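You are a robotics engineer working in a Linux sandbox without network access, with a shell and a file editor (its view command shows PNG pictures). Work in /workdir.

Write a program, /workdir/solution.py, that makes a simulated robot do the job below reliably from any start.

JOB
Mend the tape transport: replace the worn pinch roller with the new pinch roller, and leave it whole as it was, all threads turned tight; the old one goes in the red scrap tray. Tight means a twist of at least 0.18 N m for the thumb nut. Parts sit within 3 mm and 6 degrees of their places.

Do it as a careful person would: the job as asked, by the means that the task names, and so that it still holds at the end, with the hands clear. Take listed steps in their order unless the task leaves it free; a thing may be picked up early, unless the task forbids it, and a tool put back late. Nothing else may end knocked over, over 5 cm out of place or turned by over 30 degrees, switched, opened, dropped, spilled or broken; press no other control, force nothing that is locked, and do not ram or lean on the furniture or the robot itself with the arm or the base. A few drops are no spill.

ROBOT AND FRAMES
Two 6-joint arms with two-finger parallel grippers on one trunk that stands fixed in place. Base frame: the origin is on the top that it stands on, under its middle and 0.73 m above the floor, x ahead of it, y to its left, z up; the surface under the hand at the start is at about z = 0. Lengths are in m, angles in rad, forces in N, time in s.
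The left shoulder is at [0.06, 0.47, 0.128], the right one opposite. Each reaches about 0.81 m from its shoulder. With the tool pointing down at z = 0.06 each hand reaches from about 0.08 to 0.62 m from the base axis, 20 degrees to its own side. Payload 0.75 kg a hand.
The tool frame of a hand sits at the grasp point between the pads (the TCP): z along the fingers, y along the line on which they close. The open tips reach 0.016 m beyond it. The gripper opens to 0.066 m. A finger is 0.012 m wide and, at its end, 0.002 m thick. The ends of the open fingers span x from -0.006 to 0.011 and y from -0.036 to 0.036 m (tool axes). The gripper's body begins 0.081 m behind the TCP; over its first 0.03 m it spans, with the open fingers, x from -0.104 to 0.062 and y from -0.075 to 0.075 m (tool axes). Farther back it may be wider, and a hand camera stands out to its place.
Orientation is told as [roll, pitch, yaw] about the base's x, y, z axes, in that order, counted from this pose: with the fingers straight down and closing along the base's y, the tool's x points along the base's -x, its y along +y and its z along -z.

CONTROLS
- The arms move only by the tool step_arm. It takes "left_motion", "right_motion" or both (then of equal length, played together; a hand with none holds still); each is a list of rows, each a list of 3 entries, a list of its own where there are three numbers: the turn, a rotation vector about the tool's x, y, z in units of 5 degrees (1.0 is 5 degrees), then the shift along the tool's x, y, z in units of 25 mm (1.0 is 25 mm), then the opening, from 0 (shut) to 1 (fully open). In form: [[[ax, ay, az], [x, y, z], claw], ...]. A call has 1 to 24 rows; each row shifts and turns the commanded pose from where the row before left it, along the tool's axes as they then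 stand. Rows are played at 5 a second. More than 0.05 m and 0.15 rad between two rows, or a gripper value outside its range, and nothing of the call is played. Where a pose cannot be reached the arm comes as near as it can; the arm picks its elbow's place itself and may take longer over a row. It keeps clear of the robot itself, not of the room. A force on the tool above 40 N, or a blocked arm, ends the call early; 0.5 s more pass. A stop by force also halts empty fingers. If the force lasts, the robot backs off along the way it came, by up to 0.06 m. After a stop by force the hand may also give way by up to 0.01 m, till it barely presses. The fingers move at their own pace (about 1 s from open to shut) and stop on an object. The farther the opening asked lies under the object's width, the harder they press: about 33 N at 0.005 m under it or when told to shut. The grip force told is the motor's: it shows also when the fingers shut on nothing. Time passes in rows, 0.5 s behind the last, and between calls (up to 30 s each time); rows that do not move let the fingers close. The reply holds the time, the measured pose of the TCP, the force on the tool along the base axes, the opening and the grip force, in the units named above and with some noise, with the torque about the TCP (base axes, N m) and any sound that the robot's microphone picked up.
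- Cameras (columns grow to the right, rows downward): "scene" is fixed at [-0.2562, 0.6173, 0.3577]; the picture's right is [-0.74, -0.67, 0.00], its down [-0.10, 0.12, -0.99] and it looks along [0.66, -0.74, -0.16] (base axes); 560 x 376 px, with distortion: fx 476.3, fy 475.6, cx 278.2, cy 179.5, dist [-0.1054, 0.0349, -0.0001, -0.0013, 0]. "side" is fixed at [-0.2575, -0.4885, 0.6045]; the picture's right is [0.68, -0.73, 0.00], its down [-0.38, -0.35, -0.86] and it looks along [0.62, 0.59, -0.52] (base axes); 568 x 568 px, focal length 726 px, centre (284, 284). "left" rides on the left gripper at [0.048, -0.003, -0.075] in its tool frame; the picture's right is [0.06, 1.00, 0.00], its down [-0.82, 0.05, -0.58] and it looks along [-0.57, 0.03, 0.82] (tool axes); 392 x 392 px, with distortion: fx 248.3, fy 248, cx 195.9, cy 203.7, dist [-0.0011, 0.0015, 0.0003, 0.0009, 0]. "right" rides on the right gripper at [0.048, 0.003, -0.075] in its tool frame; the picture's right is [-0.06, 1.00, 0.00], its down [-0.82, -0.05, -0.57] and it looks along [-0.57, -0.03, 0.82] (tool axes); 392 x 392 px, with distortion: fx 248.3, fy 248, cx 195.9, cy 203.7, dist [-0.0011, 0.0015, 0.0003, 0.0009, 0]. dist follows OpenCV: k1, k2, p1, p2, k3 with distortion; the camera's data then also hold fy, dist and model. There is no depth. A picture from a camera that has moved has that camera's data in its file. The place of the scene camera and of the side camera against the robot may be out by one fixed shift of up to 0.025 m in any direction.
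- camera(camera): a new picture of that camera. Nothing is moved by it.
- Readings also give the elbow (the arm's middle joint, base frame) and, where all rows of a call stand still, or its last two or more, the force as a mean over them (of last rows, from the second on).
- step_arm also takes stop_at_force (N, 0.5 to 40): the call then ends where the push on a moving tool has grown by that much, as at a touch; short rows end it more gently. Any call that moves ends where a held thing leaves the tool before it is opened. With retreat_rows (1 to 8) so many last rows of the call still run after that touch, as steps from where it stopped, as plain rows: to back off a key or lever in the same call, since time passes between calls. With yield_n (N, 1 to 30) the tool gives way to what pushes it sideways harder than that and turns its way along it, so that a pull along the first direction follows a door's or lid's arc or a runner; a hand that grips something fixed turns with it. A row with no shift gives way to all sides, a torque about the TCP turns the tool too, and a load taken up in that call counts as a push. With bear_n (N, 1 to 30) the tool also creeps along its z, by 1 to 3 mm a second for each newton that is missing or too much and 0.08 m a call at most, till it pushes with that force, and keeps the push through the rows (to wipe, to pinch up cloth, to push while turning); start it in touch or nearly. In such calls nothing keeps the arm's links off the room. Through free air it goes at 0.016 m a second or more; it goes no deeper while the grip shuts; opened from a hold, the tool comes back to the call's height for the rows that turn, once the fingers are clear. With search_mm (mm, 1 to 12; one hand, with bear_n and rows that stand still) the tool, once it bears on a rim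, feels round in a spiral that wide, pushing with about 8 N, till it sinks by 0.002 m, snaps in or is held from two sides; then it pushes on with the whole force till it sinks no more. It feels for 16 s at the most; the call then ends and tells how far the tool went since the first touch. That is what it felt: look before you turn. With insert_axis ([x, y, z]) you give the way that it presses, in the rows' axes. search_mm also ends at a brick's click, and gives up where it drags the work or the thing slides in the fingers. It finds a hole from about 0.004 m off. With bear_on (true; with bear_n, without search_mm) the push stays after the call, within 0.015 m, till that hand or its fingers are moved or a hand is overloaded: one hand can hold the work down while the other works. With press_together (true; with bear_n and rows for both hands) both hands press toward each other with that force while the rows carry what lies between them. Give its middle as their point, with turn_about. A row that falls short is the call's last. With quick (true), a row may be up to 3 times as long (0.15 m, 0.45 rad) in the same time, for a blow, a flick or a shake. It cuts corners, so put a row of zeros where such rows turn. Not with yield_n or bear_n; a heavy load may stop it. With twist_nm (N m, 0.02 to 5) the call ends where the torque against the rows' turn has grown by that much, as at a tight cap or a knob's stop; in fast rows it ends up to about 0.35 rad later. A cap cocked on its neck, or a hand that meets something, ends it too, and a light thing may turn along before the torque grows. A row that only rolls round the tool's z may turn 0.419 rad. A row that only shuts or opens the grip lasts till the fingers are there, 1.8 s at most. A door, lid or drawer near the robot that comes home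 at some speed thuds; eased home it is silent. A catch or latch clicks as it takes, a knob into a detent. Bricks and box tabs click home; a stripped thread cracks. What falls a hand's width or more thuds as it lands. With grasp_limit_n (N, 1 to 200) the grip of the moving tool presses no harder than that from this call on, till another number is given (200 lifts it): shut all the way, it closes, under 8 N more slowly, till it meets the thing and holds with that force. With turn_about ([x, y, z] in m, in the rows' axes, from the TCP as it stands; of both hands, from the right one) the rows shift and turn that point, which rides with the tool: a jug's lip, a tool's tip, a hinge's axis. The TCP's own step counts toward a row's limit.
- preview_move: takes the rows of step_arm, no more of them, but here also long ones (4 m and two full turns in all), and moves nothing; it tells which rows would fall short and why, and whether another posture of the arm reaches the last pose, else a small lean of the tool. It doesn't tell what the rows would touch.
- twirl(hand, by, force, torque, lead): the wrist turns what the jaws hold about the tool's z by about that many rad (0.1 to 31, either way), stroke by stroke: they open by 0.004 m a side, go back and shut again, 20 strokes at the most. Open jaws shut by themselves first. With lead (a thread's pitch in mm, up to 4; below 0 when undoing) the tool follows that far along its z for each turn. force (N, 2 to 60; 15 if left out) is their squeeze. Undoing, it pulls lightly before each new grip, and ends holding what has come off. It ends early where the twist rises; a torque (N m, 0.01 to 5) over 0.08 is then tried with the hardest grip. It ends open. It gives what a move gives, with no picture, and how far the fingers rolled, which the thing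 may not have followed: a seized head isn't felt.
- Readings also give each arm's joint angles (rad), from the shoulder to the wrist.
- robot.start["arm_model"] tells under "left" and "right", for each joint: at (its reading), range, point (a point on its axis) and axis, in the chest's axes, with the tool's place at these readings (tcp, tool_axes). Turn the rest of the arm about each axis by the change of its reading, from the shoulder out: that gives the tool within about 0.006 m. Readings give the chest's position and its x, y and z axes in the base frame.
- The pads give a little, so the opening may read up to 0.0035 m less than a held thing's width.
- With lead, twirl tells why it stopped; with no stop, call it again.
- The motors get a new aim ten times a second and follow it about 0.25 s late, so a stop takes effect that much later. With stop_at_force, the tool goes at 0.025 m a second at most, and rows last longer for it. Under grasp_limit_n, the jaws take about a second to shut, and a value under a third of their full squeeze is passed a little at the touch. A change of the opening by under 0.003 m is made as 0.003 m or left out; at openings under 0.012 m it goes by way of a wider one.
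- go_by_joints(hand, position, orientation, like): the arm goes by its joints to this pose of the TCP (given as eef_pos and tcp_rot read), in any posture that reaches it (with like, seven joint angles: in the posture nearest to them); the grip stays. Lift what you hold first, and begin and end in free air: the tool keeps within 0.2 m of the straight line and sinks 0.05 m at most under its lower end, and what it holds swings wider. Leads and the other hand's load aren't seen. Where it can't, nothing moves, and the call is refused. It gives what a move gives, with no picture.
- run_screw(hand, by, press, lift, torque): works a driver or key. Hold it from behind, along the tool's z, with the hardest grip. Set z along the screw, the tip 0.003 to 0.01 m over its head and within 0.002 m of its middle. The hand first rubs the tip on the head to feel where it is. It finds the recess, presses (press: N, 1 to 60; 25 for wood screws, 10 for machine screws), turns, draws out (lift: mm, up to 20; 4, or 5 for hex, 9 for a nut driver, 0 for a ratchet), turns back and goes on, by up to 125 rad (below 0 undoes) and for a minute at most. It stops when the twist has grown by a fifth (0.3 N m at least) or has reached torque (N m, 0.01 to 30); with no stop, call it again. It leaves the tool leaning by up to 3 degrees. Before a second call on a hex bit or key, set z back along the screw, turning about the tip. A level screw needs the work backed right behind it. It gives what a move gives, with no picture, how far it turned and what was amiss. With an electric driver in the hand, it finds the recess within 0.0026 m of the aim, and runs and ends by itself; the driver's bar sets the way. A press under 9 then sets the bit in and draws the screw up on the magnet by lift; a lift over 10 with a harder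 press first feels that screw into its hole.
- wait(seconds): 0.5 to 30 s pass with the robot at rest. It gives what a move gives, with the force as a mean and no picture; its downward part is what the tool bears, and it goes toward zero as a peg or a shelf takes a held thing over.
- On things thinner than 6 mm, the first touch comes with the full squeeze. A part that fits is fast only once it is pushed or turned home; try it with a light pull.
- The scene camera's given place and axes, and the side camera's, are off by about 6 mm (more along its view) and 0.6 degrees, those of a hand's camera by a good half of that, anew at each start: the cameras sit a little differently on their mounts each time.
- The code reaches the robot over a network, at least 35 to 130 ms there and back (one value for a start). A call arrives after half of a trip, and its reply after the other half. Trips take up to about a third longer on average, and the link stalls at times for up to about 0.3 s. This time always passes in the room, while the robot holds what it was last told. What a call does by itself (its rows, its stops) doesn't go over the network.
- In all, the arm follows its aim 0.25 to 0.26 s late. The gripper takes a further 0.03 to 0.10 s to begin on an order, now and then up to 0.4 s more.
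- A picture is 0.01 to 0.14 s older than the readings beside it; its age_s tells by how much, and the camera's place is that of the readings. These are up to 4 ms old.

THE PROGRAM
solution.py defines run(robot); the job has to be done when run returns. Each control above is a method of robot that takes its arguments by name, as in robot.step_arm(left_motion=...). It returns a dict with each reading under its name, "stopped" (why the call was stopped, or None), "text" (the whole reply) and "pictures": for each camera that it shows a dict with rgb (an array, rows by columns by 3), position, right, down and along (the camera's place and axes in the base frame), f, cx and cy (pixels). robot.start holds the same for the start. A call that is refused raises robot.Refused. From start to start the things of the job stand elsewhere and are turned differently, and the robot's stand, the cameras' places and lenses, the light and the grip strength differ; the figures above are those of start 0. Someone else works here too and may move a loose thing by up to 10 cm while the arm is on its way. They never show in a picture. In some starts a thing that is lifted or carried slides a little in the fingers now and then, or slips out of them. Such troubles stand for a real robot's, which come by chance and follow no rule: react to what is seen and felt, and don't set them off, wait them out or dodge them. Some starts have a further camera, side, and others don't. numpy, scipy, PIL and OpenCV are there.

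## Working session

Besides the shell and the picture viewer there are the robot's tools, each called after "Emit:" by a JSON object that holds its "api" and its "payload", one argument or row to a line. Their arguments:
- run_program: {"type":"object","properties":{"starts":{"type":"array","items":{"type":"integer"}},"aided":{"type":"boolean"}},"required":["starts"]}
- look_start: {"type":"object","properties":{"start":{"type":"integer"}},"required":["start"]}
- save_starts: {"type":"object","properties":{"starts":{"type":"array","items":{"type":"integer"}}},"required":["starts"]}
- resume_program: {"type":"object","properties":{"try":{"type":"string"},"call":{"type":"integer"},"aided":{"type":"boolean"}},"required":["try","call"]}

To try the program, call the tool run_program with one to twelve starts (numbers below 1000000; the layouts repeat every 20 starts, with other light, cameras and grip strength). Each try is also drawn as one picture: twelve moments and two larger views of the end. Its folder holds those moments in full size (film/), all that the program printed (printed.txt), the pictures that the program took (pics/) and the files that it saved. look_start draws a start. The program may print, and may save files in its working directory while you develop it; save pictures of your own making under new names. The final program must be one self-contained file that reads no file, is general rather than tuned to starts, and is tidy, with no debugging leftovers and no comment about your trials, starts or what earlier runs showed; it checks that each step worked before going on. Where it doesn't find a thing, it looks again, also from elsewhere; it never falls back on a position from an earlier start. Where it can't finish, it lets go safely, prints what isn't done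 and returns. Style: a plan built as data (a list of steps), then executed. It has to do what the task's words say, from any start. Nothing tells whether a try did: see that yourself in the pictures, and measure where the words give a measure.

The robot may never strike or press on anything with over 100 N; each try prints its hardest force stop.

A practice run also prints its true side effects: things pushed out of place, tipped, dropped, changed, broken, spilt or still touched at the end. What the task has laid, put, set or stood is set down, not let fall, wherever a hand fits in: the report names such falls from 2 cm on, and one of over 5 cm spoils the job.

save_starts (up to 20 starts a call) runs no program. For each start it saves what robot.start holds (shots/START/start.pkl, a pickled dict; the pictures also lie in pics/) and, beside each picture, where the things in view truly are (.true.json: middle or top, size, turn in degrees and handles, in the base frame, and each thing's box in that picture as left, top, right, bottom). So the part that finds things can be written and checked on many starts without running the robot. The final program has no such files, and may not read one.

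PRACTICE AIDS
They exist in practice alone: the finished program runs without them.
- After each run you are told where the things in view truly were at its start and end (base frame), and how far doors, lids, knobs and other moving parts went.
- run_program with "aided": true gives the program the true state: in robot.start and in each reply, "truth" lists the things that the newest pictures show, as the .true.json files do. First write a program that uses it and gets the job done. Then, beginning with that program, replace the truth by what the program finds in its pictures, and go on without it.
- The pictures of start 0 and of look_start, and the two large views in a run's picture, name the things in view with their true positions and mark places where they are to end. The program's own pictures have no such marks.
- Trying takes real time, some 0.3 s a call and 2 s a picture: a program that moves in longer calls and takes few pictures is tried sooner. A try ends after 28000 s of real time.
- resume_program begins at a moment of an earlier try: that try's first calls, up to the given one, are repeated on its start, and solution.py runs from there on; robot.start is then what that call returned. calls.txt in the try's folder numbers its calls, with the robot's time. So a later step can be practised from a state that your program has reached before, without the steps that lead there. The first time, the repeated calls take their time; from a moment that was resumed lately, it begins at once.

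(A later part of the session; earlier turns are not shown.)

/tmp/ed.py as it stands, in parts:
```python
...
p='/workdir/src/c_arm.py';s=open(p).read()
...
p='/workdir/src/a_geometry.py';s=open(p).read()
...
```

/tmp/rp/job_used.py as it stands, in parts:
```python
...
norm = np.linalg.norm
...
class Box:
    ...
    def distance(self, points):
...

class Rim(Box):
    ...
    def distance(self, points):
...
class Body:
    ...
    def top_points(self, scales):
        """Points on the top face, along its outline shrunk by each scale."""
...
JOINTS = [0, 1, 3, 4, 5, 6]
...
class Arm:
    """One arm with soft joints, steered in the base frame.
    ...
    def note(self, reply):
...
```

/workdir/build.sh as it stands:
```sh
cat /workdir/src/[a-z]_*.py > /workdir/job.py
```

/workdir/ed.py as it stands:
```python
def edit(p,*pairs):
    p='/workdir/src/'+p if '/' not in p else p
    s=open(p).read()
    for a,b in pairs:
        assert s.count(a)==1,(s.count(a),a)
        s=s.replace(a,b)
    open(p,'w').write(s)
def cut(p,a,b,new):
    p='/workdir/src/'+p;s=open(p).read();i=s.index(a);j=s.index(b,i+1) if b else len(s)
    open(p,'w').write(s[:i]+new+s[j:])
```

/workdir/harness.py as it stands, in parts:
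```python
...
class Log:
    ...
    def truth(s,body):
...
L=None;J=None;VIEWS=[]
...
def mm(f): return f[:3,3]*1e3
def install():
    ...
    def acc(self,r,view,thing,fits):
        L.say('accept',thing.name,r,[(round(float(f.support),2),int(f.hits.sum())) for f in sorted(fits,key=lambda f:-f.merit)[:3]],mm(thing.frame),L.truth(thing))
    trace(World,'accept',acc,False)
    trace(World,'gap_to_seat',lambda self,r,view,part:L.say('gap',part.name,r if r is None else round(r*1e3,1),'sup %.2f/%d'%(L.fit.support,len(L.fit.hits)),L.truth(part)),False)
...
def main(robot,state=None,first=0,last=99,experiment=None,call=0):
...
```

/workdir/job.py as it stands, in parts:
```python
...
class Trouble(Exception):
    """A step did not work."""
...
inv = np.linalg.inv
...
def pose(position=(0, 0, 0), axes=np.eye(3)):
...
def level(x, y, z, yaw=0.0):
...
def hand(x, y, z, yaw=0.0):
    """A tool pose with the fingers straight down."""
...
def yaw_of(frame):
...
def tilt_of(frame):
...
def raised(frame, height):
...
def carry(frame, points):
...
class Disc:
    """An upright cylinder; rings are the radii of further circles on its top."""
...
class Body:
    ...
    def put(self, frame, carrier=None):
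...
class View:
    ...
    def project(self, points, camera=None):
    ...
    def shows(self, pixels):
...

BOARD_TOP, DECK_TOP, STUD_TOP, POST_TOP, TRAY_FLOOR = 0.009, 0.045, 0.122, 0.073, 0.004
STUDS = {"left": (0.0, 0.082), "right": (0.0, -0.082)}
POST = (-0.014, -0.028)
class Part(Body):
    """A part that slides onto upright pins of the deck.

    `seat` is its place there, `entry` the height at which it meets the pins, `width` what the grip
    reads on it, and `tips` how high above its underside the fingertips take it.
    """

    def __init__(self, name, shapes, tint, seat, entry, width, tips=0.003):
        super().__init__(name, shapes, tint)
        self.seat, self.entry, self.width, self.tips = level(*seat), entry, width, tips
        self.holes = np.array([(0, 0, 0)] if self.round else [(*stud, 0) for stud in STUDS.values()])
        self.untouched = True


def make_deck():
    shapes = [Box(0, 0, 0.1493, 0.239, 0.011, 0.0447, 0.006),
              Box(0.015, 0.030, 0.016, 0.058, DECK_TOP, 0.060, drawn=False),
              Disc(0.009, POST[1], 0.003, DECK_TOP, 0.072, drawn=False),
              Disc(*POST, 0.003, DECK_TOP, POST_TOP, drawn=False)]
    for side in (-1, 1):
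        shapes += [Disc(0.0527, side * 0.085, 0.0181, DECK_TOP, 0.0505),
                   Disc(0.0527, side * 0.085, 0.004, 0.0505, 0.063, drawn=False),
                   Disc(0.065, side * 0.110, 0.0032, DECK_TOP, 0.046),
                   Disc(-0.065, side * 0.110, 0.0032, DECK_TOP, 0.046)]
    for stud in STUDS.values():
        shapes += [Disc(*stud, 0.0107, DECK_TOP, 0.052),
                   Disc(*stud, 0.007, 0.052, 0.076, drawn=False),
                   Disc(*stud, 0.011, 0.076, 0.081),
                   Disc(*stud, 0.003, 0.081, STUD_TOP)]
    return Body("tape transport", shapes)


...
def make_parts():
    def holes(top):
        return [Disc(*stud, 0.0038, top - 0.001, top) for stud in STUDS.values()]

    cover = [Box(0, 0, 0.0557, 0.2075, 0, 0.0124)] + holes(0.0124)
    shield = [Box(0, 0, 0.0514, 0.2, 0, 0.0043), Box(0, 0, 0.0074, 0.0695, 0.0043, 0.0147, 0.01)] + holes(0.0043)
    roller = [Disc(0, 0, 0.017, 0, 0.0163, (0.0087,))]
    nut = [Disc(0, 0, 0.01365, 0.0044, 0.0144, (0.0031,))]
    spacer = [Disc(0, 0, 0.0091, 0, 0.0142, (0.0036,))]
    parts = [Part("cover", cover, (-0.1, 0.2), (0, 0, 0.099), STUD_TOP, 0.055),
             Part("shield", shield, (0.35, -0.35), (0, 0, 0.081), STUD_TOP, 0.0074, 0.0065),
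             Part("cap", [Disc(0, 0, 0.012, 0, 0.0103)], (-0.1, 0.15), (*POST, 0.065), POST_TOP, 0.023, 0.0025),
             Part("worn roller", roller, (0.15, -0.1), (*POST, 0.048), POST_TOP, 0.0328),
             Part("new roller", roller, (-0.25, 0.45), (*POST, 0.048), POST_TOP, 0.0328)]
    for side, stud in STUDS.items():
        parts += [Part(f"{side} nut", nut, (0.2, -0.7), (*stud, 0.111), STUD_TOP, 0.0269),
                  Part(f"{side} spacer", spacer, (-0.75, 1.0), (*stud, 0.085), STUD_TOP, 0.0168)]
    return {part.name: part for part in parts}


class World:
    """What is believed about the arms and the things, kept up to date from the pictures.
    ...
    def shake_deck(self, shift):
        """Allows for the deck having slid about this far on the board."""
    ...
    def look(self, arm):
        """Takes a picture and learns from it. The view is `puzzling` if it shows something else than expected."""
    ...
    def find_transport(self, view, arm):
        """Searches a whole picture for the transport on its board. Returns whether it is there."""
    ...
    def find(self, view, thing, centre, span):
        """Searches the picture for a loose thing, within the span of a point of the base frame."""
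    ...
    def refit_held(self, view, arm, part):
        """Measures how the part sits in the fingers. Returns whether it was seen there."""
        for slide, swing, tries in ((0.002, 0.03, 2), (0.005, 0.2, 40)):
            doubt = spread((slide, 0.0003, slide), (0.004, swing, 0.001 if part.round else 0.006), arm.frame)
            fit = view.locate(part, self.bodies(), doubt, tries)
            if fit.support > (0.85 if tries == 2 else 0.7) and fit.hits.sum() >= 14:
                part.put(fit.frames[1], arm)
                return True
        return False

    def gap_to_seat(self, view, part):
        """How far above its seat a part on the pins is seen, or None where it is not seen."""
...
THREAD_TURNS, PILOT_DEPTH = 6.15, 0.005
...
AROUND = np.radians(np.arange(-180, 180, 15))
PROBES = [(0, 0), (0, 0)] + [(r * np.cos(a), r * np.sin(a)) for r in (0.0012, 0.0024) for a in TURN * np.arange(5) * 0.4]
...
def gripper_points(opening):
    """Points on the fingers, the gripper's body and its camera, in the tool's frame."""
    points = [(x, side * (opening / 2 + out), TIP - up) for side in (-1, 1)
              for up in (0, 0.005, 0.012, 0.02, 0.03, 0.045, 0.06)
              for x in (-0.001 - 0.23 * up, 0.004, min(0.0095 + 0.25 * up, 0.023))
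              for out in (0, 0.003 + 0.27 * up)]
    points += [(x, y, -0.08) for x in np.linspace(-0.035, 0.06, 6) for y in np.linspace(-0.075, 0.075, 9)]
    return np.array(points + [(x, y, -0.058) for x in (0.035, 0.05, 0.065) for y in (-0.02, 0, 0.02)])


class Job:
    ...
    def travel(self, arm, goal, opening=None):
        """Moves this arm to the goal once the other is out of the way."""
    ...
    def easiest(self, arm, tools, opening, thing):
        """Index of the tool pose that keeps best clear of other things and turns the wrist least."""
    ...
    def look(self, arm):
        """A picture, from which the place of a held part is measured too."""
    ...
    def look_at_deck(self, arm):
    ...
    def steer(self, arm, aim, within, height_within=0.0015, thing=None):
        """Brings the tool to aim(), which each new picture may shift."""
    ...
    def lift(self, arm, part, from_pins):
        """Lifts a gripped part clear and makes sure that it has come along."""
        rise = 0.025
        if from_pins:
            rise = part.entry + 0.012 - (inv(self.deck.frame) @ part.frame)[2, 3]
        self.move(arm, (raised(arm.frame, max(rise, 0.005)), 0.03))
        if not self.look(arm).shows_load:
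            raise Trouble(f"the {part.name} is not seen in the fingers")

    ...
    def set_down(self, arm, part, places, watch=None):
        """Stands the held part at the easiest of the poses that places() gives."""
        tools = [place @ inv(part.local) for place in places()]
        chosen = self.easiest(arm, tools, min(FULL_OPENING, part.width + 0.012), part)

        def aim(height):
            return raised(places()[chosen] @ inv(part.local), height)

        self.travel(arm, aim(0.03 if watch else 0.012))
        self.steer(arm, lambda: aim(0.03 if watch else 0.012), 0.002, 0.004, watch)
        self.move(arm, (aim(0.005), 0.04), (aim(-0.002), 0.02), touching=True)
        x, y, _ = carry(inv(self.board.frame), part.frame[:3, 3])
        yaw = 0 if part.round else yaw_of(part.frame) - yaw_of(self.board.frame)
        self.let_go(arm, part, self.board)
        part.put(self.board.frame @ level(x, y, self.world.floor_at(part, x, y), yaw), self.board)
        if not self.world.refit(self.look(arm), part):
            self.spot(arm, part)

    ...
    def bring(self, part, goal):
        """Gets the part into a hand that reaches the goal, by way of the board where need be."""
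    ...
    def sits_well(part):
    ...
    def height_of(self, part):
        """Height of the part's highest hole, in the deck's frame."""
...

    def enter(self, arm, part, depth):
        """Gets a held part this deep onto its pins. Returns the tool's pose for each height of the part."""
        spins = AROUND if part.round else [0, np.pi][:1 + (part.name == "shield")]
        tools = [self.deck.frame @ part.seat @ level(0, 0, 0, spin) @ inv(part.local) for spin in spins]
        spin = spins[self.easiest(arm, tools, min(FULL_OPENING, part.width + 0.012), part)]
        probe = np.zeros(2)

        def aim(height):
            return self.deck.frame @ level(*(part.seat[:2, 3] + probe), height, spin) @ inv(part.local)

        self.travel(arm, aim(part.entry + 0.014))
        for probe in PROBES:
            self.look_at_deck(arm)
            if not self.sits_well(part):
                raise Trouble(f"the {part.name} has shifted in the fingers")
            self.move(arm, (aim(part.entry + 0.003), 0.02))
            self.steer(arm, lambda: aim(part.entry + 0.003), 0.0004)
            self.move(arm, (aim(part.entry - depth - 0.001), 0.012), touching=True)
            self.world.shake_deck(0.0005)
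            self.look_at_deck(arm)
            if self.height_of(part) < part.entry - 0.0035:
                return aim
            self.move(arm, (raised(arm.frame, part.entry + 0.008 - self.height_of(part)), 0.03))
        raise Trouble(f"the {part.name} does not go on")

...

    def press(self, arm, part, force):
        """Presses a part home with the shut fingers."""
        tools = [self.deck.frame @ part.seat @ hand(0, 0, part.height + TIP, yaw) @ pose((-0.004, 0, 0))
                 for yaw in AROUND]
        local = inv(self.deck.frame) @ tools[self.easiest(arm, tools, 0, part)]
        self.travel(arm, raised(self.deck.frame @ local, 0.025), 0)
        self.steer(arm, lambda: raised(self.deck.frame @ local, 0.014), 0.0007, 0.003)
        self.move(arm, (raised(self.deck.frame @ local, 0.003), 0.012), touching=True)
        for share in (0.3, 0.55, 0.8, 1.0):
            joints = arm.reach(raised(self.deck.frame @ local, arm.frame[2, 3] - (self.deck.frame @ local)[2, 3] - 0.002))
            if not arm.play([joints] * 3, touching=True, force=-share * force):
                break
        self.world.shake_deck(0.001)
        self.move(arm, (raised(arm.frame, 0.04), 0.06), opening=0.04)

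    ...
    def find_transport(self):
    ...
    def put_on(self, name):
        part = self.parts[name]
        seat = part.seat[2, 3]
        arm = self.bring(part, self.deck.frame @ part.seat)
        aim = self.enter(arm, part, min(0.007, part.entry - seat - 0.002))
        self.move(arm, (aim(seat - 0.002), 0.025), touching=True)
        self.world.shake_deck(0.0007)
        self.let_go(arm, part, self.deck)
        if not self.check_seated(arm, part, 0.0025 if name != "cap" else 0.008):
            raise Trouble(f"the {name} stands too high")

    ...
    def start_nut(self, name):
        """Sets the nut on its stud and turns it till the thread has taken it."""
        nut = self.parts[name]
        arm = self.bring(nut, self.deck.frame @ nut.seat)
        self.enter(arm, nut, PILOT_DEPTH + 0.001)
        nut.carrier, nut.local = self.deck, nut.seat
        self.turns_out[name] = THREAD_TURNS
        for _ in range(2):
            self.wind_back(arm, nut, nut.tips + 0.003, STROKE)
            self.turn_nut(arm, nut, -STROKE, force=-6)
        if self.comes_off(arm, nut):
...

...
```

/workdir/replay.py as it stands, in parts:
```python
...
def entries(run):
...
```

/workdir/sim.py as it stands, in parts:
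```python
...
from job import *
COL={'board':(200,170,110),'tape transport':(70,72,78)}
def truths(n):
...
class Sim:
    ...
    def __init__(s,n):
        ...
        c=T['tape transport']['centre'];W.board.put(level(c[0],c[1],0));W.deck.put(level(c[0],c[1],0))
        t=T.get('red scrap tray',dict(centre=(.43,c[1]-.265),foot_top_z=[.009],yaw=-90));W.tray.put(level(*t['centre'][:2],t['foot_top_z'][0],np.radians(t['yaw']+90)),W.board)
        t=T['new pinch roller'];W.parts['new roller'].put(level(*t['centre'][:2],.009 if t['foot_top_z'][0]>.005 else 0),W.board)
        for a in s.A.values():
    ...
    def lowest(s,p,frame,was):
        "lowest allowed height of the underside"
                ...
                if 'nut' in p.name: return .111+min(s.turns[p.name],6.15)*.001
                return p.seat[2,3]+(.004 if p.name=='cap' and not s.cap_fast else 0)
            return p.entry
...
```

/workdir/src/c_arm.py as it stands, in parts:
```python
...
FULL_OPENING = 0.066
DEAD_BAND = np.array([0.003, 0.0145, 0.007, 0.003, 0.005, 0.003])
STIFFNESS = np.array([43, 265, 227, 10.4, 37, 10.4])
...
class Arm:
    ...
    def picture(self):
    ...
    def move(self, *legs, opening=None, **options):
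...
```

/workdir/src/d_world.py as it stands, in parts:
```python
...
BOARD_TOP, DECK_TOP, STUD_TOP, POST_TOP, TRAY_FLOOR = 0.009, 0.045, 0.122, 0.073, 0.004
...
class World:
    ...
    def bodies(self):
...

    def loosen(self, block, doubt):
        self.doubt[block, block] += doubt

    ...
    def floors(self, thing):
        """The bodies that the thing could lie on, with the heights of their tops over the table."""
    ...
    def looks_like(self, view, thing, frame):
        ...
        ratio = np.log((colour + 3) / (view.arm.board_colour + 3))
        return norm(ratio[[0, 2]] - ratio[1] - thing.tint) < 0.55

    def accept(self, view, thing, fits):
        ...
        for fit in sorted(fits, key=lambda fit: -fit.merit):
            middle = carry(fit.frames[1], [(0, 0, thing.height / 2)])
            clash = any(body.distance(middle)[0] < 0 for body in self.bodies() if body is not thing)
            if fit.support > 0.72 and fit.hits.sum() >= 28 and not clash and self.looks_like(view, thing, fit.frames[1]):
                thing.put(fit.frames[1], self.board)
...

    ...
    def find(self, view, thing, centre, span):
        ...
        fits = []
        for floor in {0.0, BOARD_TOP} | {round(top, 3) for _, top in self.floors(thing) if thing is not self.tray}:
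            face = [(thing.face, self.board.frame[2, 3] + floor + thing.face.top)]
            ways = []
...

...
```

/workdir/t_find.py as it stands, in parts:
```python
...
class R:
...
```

View /workdir/v/a.png

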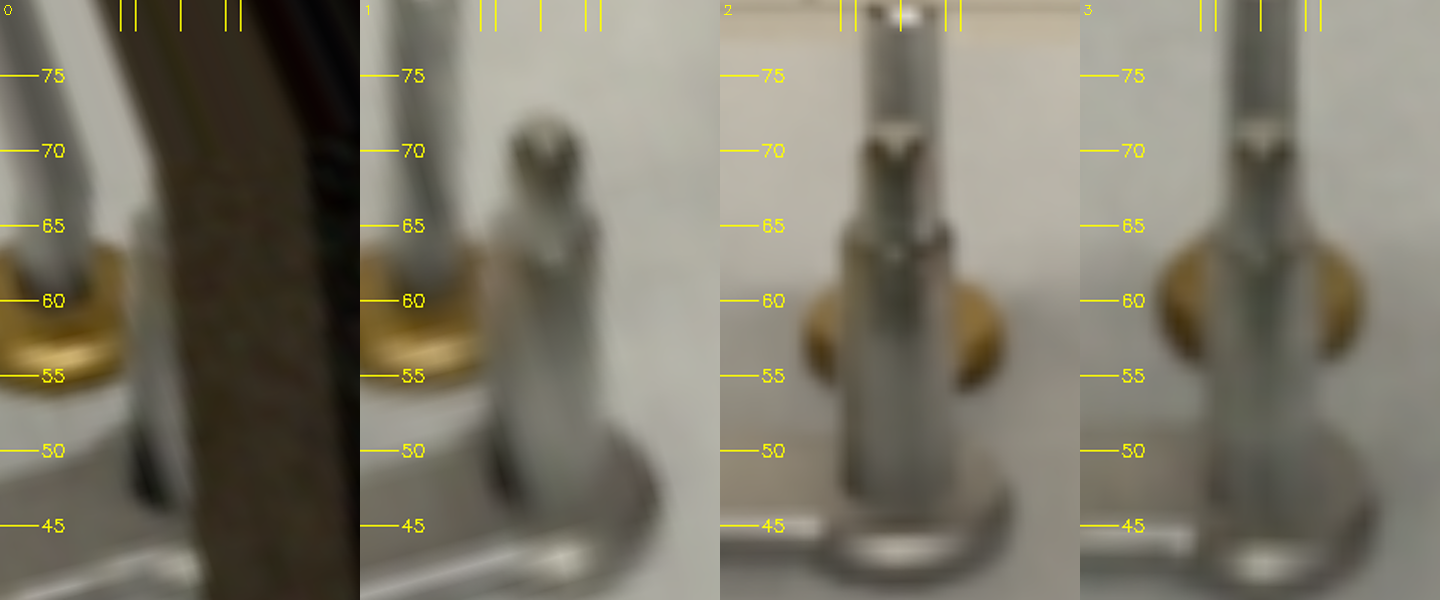

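```bash
cd /workdir; cat > /tmp/an.py <<'EOF'
import sys; sys.path.insert(0,'/workdir')
from replay import *
from t_find import *
np.set_printoptions(precision=1)
r=R(0);A={h:Arm(r,h) for h in('left','right')};E=entries('012_start0')
D=[];P=[]
for i,(n,k,rep) in enumerate(E):
    if n=='step_arm':
        a=A['left'];a.note(rep);q=np.array(rep['left_joint angles'])[JOINTS];D.append(a.joints-q)
        if 'right_motion' in k and 342<i+199: P.append(np.r_[a.joints,q,a.told[:3,3],rep['left_tcp_rot']])
        if 291<=i+199<=299 or 306<=i+199<=318: print(i+199,a.joints*1e3,q*1e3,a.told[:3,3]*1e3,np.array(rep['left_tcp_rot'])*1e3,len(k['left_motion']))
print(np.mean(D,0)*1e3,np.std(D,0)*1e3);print(np.std(P,0)*1e3)
EOF
python3 /tmp/an.py
```

```text
292 [1264.3  567.4 1304.    42.9 1297.1 1493. ] [1264.  567. 1304.   42. 1297. 1492.] [200.8  -2.1  60.5] [ 24.  42. 242.] 1
293 [1265.6  587.9 1314.9   37.2 1276.3 1493.8] [1265.  588. 1318.   37. 1274. 1496.] [201.1  -1.4  47.2] [ 35.  37. 241.] 3
295 [1266.1  591.2 1316.3   31.3 1267.2 1496.1] [1267.  592. 1318.   31. 1267. 1496.] [202.3  -2.2  45.1] [ 31.  31. 241.] 1
296 [1267.8  591.  1321.9   32.9 1258.6 1505.1] [1269.  592. 1323.   31. 1258. 1506.] [201.2  -2.6  43.6] [ 28.  32. 249.] 1
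297 [1268.4  589.9 1330.7   32.5 1256.  1500.6] [1269.  590. 1330.   31. 1257. 1501.] [200.4  -0.7  41.7] [ 33.  32. 244.] 1
298 [1268.6  589.5 1330.4   32.4 1256.8 1498.9] [1269.  590. 1330.   31. 1258. 1499.] [200.3  -0.7  42. ] [ 33.  32. 242.] 1
299 [1270.5  582.1 1325.6   29.7 1247.6 1502. ] [1271.  581. 1328.   30. 1244. 1503.] [201.1  -4.5  46.9] [ 12.  28. 242.] 1
307 [ 975.8  468.2 1348.5   46.8 1350.3  957.5] [ 976.  468. 1349.   47. 1349.  958.] [318.4  72.   96.2] [-5. 51. -7.] 1
308 [ 973.3  470.7 1346.6   45.9 1340.5  957.1] [ 974.  469. 1349.   45. 1339.  956.] [320.9  70.8  95.5] [-12.  45.  -5.] 1
309 [ 971.9  469.8 1348.8   46.8 1352.   960.4] [ 972.  469. 1349.   45. 1351.  962.] [319.7  73.4  95.4] [-2. 53.  0.] 1
310 [ 970.3  470.  1347.6   47.8 1348.   951.7] [ 970.  469. 1349.   47. 1347.  953.] [320.8  72.8  95.6] [-7. 51. -7.] 1
311 [ 971.   469.6 1347.2   46.4 1343.8  957.7] [ 970.  469. 1347.   47. 1342.  958.] [321.3  72.   95.9] [-10.  47.  -2.] 1
313 [ 970.8  468.2 1348.4   47.5 1342.4  957.2] [ 970.  469. 1347.   47. 1342.  958.] [321.2  71.9  96.2] [-12.  47.  -2.] 1
314 [ 971.1  468.6 1346.6   49.2 1353.6  955.3] [ 972.  469. 1347.   49. 1353.  956.] [319.8  73.1  96.6] [-5. 54. -4.] 1
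315 [ 971.4  468.1 1347.    50.4 1343.5  955.3] [ 972.  468. 1347.   49. 1344.  956.] [320.6  71.3  96.7] [-14.  49.  -4.] 1
316 [ 969.5  468.7 1344.9   50.3 1345.   953.5] [ 970.  468. 1346.   49. 1344.  955.] [321.5  71.6  97. ] [-14.  49.  -4.] 1
317 [ 969.8  466.6 1346.8   47.5 1354.3  956.4] [ 970.  468. 1346.   47. 1354.  956.] [320.5  73.7  97.5] [-5. 52. -2.] 1
318 [ 970.2  477.6 1345.5   54.7 1326.6  946.6] [ 970.  478. 1346.   56. 1326.  946.] [322.4  68.3  92.6] [-24.  47. -10.] 8
[-0.1  0.2 -0.8  0.2  0.7 -0. ] [0.6 0.8 1.  0.9 1.1 0.9]
[0.2 2.3 0.8 0.1 0.8 0.2 0.5 1.9 0.4 1.  0.7 0.  0.4 0.3 0.4 0.5 1.  0. ]
```

```bash
cd /workdir; python3 - <<'EOF'
from ed import *
edit('c_arm.py',("[0.003, 0.0145, 0.007, 0.003, 0.005, 0.003]","[0.003, 0.0175, 0.0075, 0.003, 0.004, 0.003]"))
edit('d_world.py',("POST_TOP, TRAY_FLOOR = 0.009, 0.045, 0.122, 0.073, 0.004","POST_STEP, POST_TOP, TRAY_FLOOR = 0.009, 0.045, 0.122, 0.065, 0.071, 0.004"),
("`entry` the height at which it meets the pins, `width` what the grip\n    reads on it,","`entries` the heights at which it meets the pins and their steps,\n    `width` what the grip reads on it,"),
("tint, seat, entry, width, tips=0.003):","tint, seat, entries, width, tips=0.003):"),
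("self.seat, self.entry, self.width, self.tips = level(*seat), entry, width, tips","self.seat, self.entries, self.width, self.tips = level(*seat), entries, width, tips"),
("              Disc(*POST, 0.003, DECK_TOP, POST_TOP, drawn=False)]","              Disc(*POST, 0.004, DECK_TOP, POST_STEP, drawn=False),\n              Disc(*POST, 0.0025, POST_STEP, POST_TOP, drawn=False)]"),
("(0, 0, 0.099), STUD_TOP,","(0, 0, 0.099), [STUD_TOP],"),("(0, 0, 0.081), STUD_TOP,","(0, 0, 0.081), [STUD_TOP],"),
("(*POST, 0.065), POST_TOP,","(*POST, POST_STEP), [POST_TOP],"),
("(0.15, -0.1), (*POST, 0.048), POST_TOP,","(0.15, -0.1), (*POST, 0.048), [POST_TOP, POST_STEP],"),
("(-0.25, 0.45), (*POST, 0.048), POST_TOP, 0.0328","(-0.25, 0.45), (*POST, 0.048), [POST_TOP, POST_STEP], 0.0325"),
("(*stud, 0.111), STUD_TOP,","(*stud, 0.111), [STUD_TOP],"),("(*stud, 0.085), STUD_TOP,","(*stud, 0.085), [STUD_TOP],"),
("""        for slide, swing, tries in ((0.002, 0.03, 2), (0.005, 0.2, 40)):
""","""        if any(rider.carrier is part for rider in self.parts.values()):
            return True
        for slide, swing, tries in ((0.0015, 0.01 if part.round else 0.03, 2), (0.005, 0.2, 40)):
"""),
("if fit.support > (0.85 if tries == 2 else 0.7) and","if fit.support > (0.8 if tries == 2 else 0.7) and"))
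edit('e_job.py',("rise = part.entry + 0.012","rise = part.entries[0] + 0.012"),
("    return np.array(points + [","    points += [(x, y, -0.1) for x in (-0.06, -0.08, -0.104) for y in (-0.02, 0, 0.02)]\n    return np.array(points + ["),
("""        tools = [place @ inv(part.local) for place in places()]
        chosen""","""        def upright(place):
            tool = hand(0, 0, 0, yaw_of(place @ inv(part.local)))
            return pose(place[:3, 3] - tool[:3, :3] @ part.local[:3, 3], tool[:3, :3])

        tools = [upright(place) for place in places()]
        chosen"""),
("return raised(places()[chosen] @ inv(part.local), height)","return raised(upright(places()[chosen]), height)"),
("self.enter(arm, nut, PILOT_DEPTH + 0.001)","self.enter(arm, nut)"),
)
cut('e_job.py','    def enter','    def press','''    def enter(self, arm, part):
        """Gets a held part onto its pins. Returns the tool's pose for each height of the part."""
        spins = AROUND if part.round else [0, np.pi][:1 + (part.name == "shield")]
        tools = [self.deck.frame @ part.seat @ level(0, 0, 0, spin) @ inv(part.local) for spin in spins]
        spin = spins[self.easiest(arm, tools, min(FULL_OPENING, part.width + 0.012), part)]

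        def aim(height, probe=(0, 0)):
            return self.deck.frame @ level(*(part.seat[:2, 3] + probe), height, spin) @ inv(part.local)

        self.travel(arm, aim(part.entries[0] + 0.014))
        self.look_at_deck(arm)
        for entry in part.entries:
            probes = iter(PROBES)
            while self.height_of(part) > entry - 0.003:
                probe = next(probes, None)
                if probe is None or not self.sits_well(part):
                    raise Trouble(f"the {part.name} does not go on")
                if self.height_of(part) < entry + 0.002:
                    self.move(arm, (aim(entry + 0.007, probe), 0.03))
                self.move(arm, (aim(entry + 0.003, probe), 0.02))
                self.steer(arm, lambda: aim(entry + 0.003, probe), 0.0005)
                self.push(arm, (aim(entry - 0.008, probe), 0.012))
        return aim

    def push(self, arm, leg):
        """A move that may end against the deck, and a look at how far it went."""
        self.move(arm, leg, touching=True)
        self.world.shake_deck(0.0005)
        self.look_at_deck(arm)

    def lower(self, arm, part, aim):
        """Slides a held part down its pins, easing it where it jams."""
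        seat, jams = part.seat[2, 3], 0
        while self.height_of(part) > seat + 0.003 and jams < 3:
            before = self.height_of(part)
            self.push(arm, (aim(max(before - 0.016, seat - 0.003)), 0.025))
            if self.height_of(part) > max(before - 0.006, seat + 0.003):
                jams += 1
                self.move(arm, (aim(self.height_of(part) + 0.002), 0.02), touching=True)

    def check_seated(self, arm, part, within=0.0025):
        gap = self.world.gap_to_seat(self.look_at_deck(arm), part)
        if gap is None:
            part.put(part.frame, self.board)
            raise Trouble(f"the {part.name} is not seen in its place")
        if gap > within:
            part.local = raised(part.seat, gap)
        return gap <= within

''')
edit('e_job.py',("""        seat = part.seat[2, 3]
        arm = self.bring(part, self.deck.frame @ part.seat)
        aim = self.enter(arm, part, min(0.007, part.entry - seat - 0.002))
        self.move(arm, (aim(seat - 0.002), 0.025), touching=True)
        self.world.shake_deck(0.0007)
""","""        arm = self.bring(part, self.deck.frame @ part.seat)
        self.lower(arm, part, self.enter(arm, part))
"""),("0.0025 if name != \"cap\" else 0.008","0.0025 if name != \"cap\" else 0.004"))
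s=open('sim.py').read().replace('p.entry','p.entries[0]');open('sim.py','w').write(s)
EOF
sh build.sh; grep -n "\.entry" job.py; export OMP_NUM_THREADS=1 OPENBLAS_NUM_THREADS=1; (timeout 250 python3 sim.py 0 > /tmp/sim0.txt 2>&1) & cat > /tmp/f.py <<'EOF'
import sys; sys.path.insert(0,'/workdir')
from t_find import *
from sim import truths
import job,importlib;importlib.reload(job);from job import *
np.set_printoptions(precision=1)
for n in range(20):
    r=R(n);A={k:Arm(r,k) for k in('left','right')};W=World(A);T=truths(n)
    a=A['right'];v=a.picture()
    if not W.find_transport(v,a):
        W.find_transport(A['left'].picture(),A['left']);v=W.look(a)
    out=[]
    for th,name,x in((W.tray,'red scrap tray',.07),(W.parts['new roller'],'new pinch roller',-.13)):
        ok=W.find(v,th,carry(W.board.frame,(x,-.24,0)),.22);t=T.get(name)
        vis=t and bool(v.shows(v.project(np.array([t['centre']])))[0])
        out.append((ok,vis,ok and t and (carry(inv(W.board.frame)@th.frame,(0,0,th.height/2))-(np.array(t['centre'])-(*T['tape transport']['centre'][:2],0)))*1e3,ok and round(np.degrees(tilt_of(th.frame))),t and t['tilt']))
    print(n,out)
EOF
python3 /tmp/f.py | sed 's/array//g'; wait;  grep -v -E "True t| took | left .* fall -?0\.[0-9] " /tmp/sim0.txt
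```

```text
0 [(True, True, ([0.9, 1. , 0.1]), 0, 0), (True, True, ([ 0.6, -0.1,  0.1]), 0, 0)]
1 [(True, True, ([-0.1,  0.7, -0.2]), 0, 0), (True, True, ([ 0.5, -0.1,  0.1]), 0, 0)]
2 [(True, True, ([-0.8,  1.8, -0.2]), 0, 0), (True, True, ([0.4, 0.1, 0. ]), 0, 0)]
3 [(True, True, ([ 0.5,  1.4, -0.2]), 0, 0), (True, True, ([ 0.6, -0.1,  0.1]), 0, 0)]
4 [(True, True, ([ 1.3,  0.2, -0.3]), 0, 0), (True, True, ([-0.1, -0.1,  0.1]), 0, 0)]
5 [(False, None, False, False, None), (False, False, False, False, 0)]
6 [(True, True, ([0.6, 1.4, 0. ]), 0, 0), (True, True, ([0.1, 0.4, 0.2]), 0, 0)]
7 [(True, True, ([ 1.4,  0. , -0.2]), 0, 0), (False, False, False, False, 24)]
8 [(True, True, ([-0. ,  1.2,  0.1]), 0, 0), (True, True, ([-0.1,  0.6,  0.1]), 0, 0)]
9 [(True, True, ([0.5, 0.4, 0. ]), 0, 0), (True, True, ([ 0.4, -0.3,  0.2]), 0, 0)]
10 [(True, True, ([-0.2,  1.8, -0.3]), 0, 0), (True, True, ([-0.3,  1.3,  0.1]), 0, 0)]
11 [(False, None, False, False, None), (False, False, False, False, 0)]
12 [(True, True, ([ 0.6,  1.9, -0.1]), 0, 0), (True, True, ([0.1, 0.1, 0.1]), 0, 0)]
13 [(True, True, ([1. , 0.9, 0.1]), 0, 0), (True, False, ([208.4, 113.5, 111.1]), 0, 0)]
14 [(True, True, ([1.2, 0.3, 0. ]), 0, 0), (True, True, ([-0.5,  0. ,  0.2]), 0, 0)]
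15 [(True, True, ([ 0.9,  1.2, -0.2]), 0, 0), (True, True, ([0.3, 0. , 0.1]), 0, 0)]
16 [(True, True, ([ 1. , -0.5, -0.3]), 0, 0), (True, True, ([ 0.3, -0.4,  0.1]), 0, 0)]
17 [(True, True, ([ 0.6,  0.8, -0.3]), 0, 0), (True, True, ([0.4, 0.1, 0.1]), 0, 0)]
18 [(True, True, ([0.4, 0.1, 0.2]), 0, 0), (False, False, False, False, 24)]
19 [(True, True, ([ 0.8,  0.9, -0.2]), 0, 0), (True, False, ([266.2, 102.7,  45.2]), 0, 0)]
put_on cap: the cap does not go on
put_on cap: the cap does not go on
put_on cap: the cap does not go on
put_on cap: the cap does not go on
put_on cap: the cap does not go on
13 put_on cap False t 341 calls 327 pics 133 cpu 19
724.9500000000176 550 207 {'left nut': 6.15, 'right nut': np.float64(6.15)} {} False
```

```bash
cd /workdir; python3 - <<'EOF'
from ed import *
edit('/workdir/sim.py',("(.004 if p.name=='cap'","(.0012 if p.name=='cap'"))
edit('d_world.py',("""            middle = carry(fit.frames[1], [(0, 0, thing.height / 2)])
            clash = any(body.distance(middle)[0] < 0 for body in self.bodies() if body is not thing)
""","""            inside = carry(fit.frames[1], thing.top_points((0, 0.3, 0.6)) * (1, 1, 0) + (0, 0, 0.003))
            clash = any(body.distance(inside).min() < -0.001 for body in self.bodies()
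                        if body is not thing and not self.is_loose(body))
"""),
("    def loosen(self","""    def is_loose(self, body):
        return body.carrier is self.board

    def loosen(self"""),
("""        for floor in {0.0, BOARD_TOP} | {round(top, 3) for _, top in self.floors(thing) if thing is not self.tray}:
""","""        floors = {0.0, BOARD_TOP}
        if isinstance(thing, Part) and not thing.untouched:
            floors |= {round(top, 3) for _, top in self.floors(thing)}
        for floor in floors:
"""),
("""        return norm(ratio[[0, 2]]""","""        self.ratio = ratio
        return norm(ratio[[0, 2]]"""))
edit('/workdir/harness.py',("mm(thing.frame),L.truth(thing))\n","mm(thing.frame),L.truth(thing),'col',*(['%.2f %.2f %.2f'%(self.ratio[0]-self.ratio[1],self.ratio[2]-self.ratio[1],self.ratio[1])] if getattr(self,'ratio',None) is not None else []));self.ratio=None\n"))
EOF
sh build.sh; export OMP_NUM_THREADS=1 OPENBLAS_NUM_THREADS=1; (for n in 0 5 18; do timeout 250 python3 sim.py $n > /tmp/sim$n.txt 2>&1; done) &  python3 /tmp/f.py | sed 's/array//g' | grep -E "^(13|19|0) "; for n in 2 13; do timeout 250 python3 sim.py $n > /tmp/sim$n.txt 2>&1; done; wait; for n in 0 2 5 13 18; do  grep -v -E "True t| took | left .* fall -?[012]\.[0-9] " /tmp/sim$n.txt; done
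cat > solution.py <<'EOF'
import sys; sys.path.insert(0,'/workdir')
import harness
def run(robot):
    harness.main(robot)
EOF
```

```text
0 [(True, True, ([0.9, 1. , 0.1]), 0, 0), (True, True, ([ 0.6, -0.1,  0.1]), 0, 0)]
13 [(True, True, ([1. , 0.9, 0.1]), 0, 0), (False, False, False, False, 0)]
19 [(True, True, ([ 0.8,  0.9, -0.2]), 0, 0), (False, False, False, False, 0)]
784.1500000000314 453 161 {'left nut': np.float64(0.0), 'right nut': np.float64(0.0)} {'right nut': np.float64(0.4691002534737526), 'left nut': np.float64(0.5530526905649555)} True
790.850000000032 456 155 {'left nut': np.float64(0.0), 'right nut': np.float64(0.0)} {'right nut': np.float64(0.46152435613928594), 'left nut': np.float64(0.5525370715571236)} True
750.2500000000265 434 155 {'left nut': np.float64(0.0), 'right nut': np.float64(0.0)} {'right nut': np.float64(0.4301996335820569), 'left nut': np.float64(0.5434284271374334)} True
   sim t=43 COLLISION left cover -0.0022
   sim t=44 COLLISION left cover -0.0022
787.5000000000318 454 162 {'left nut': np.float64(0.0), 'right nut': np.float64(0.0)} {'right nut': np.float64(0.4337064419572876), 'left nut': np.float64(0.5499562745007723)} True
   sim t=151 COLLISION right cover -0.0023
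   sim t=153 COLLISION right cover -0.0023
put_on new roller: the new roller is not where it was
   sim t=375 LOAD COLLISION new roller board -0.0025
809.1000000000348 465 160 {'left nut': np.float64(0.0), 'right nut': np.float64(0.0)} {'right nut': np.float64(0.44337716449346054), 'left nut': np.float64(0.2799636341955113)} True
```

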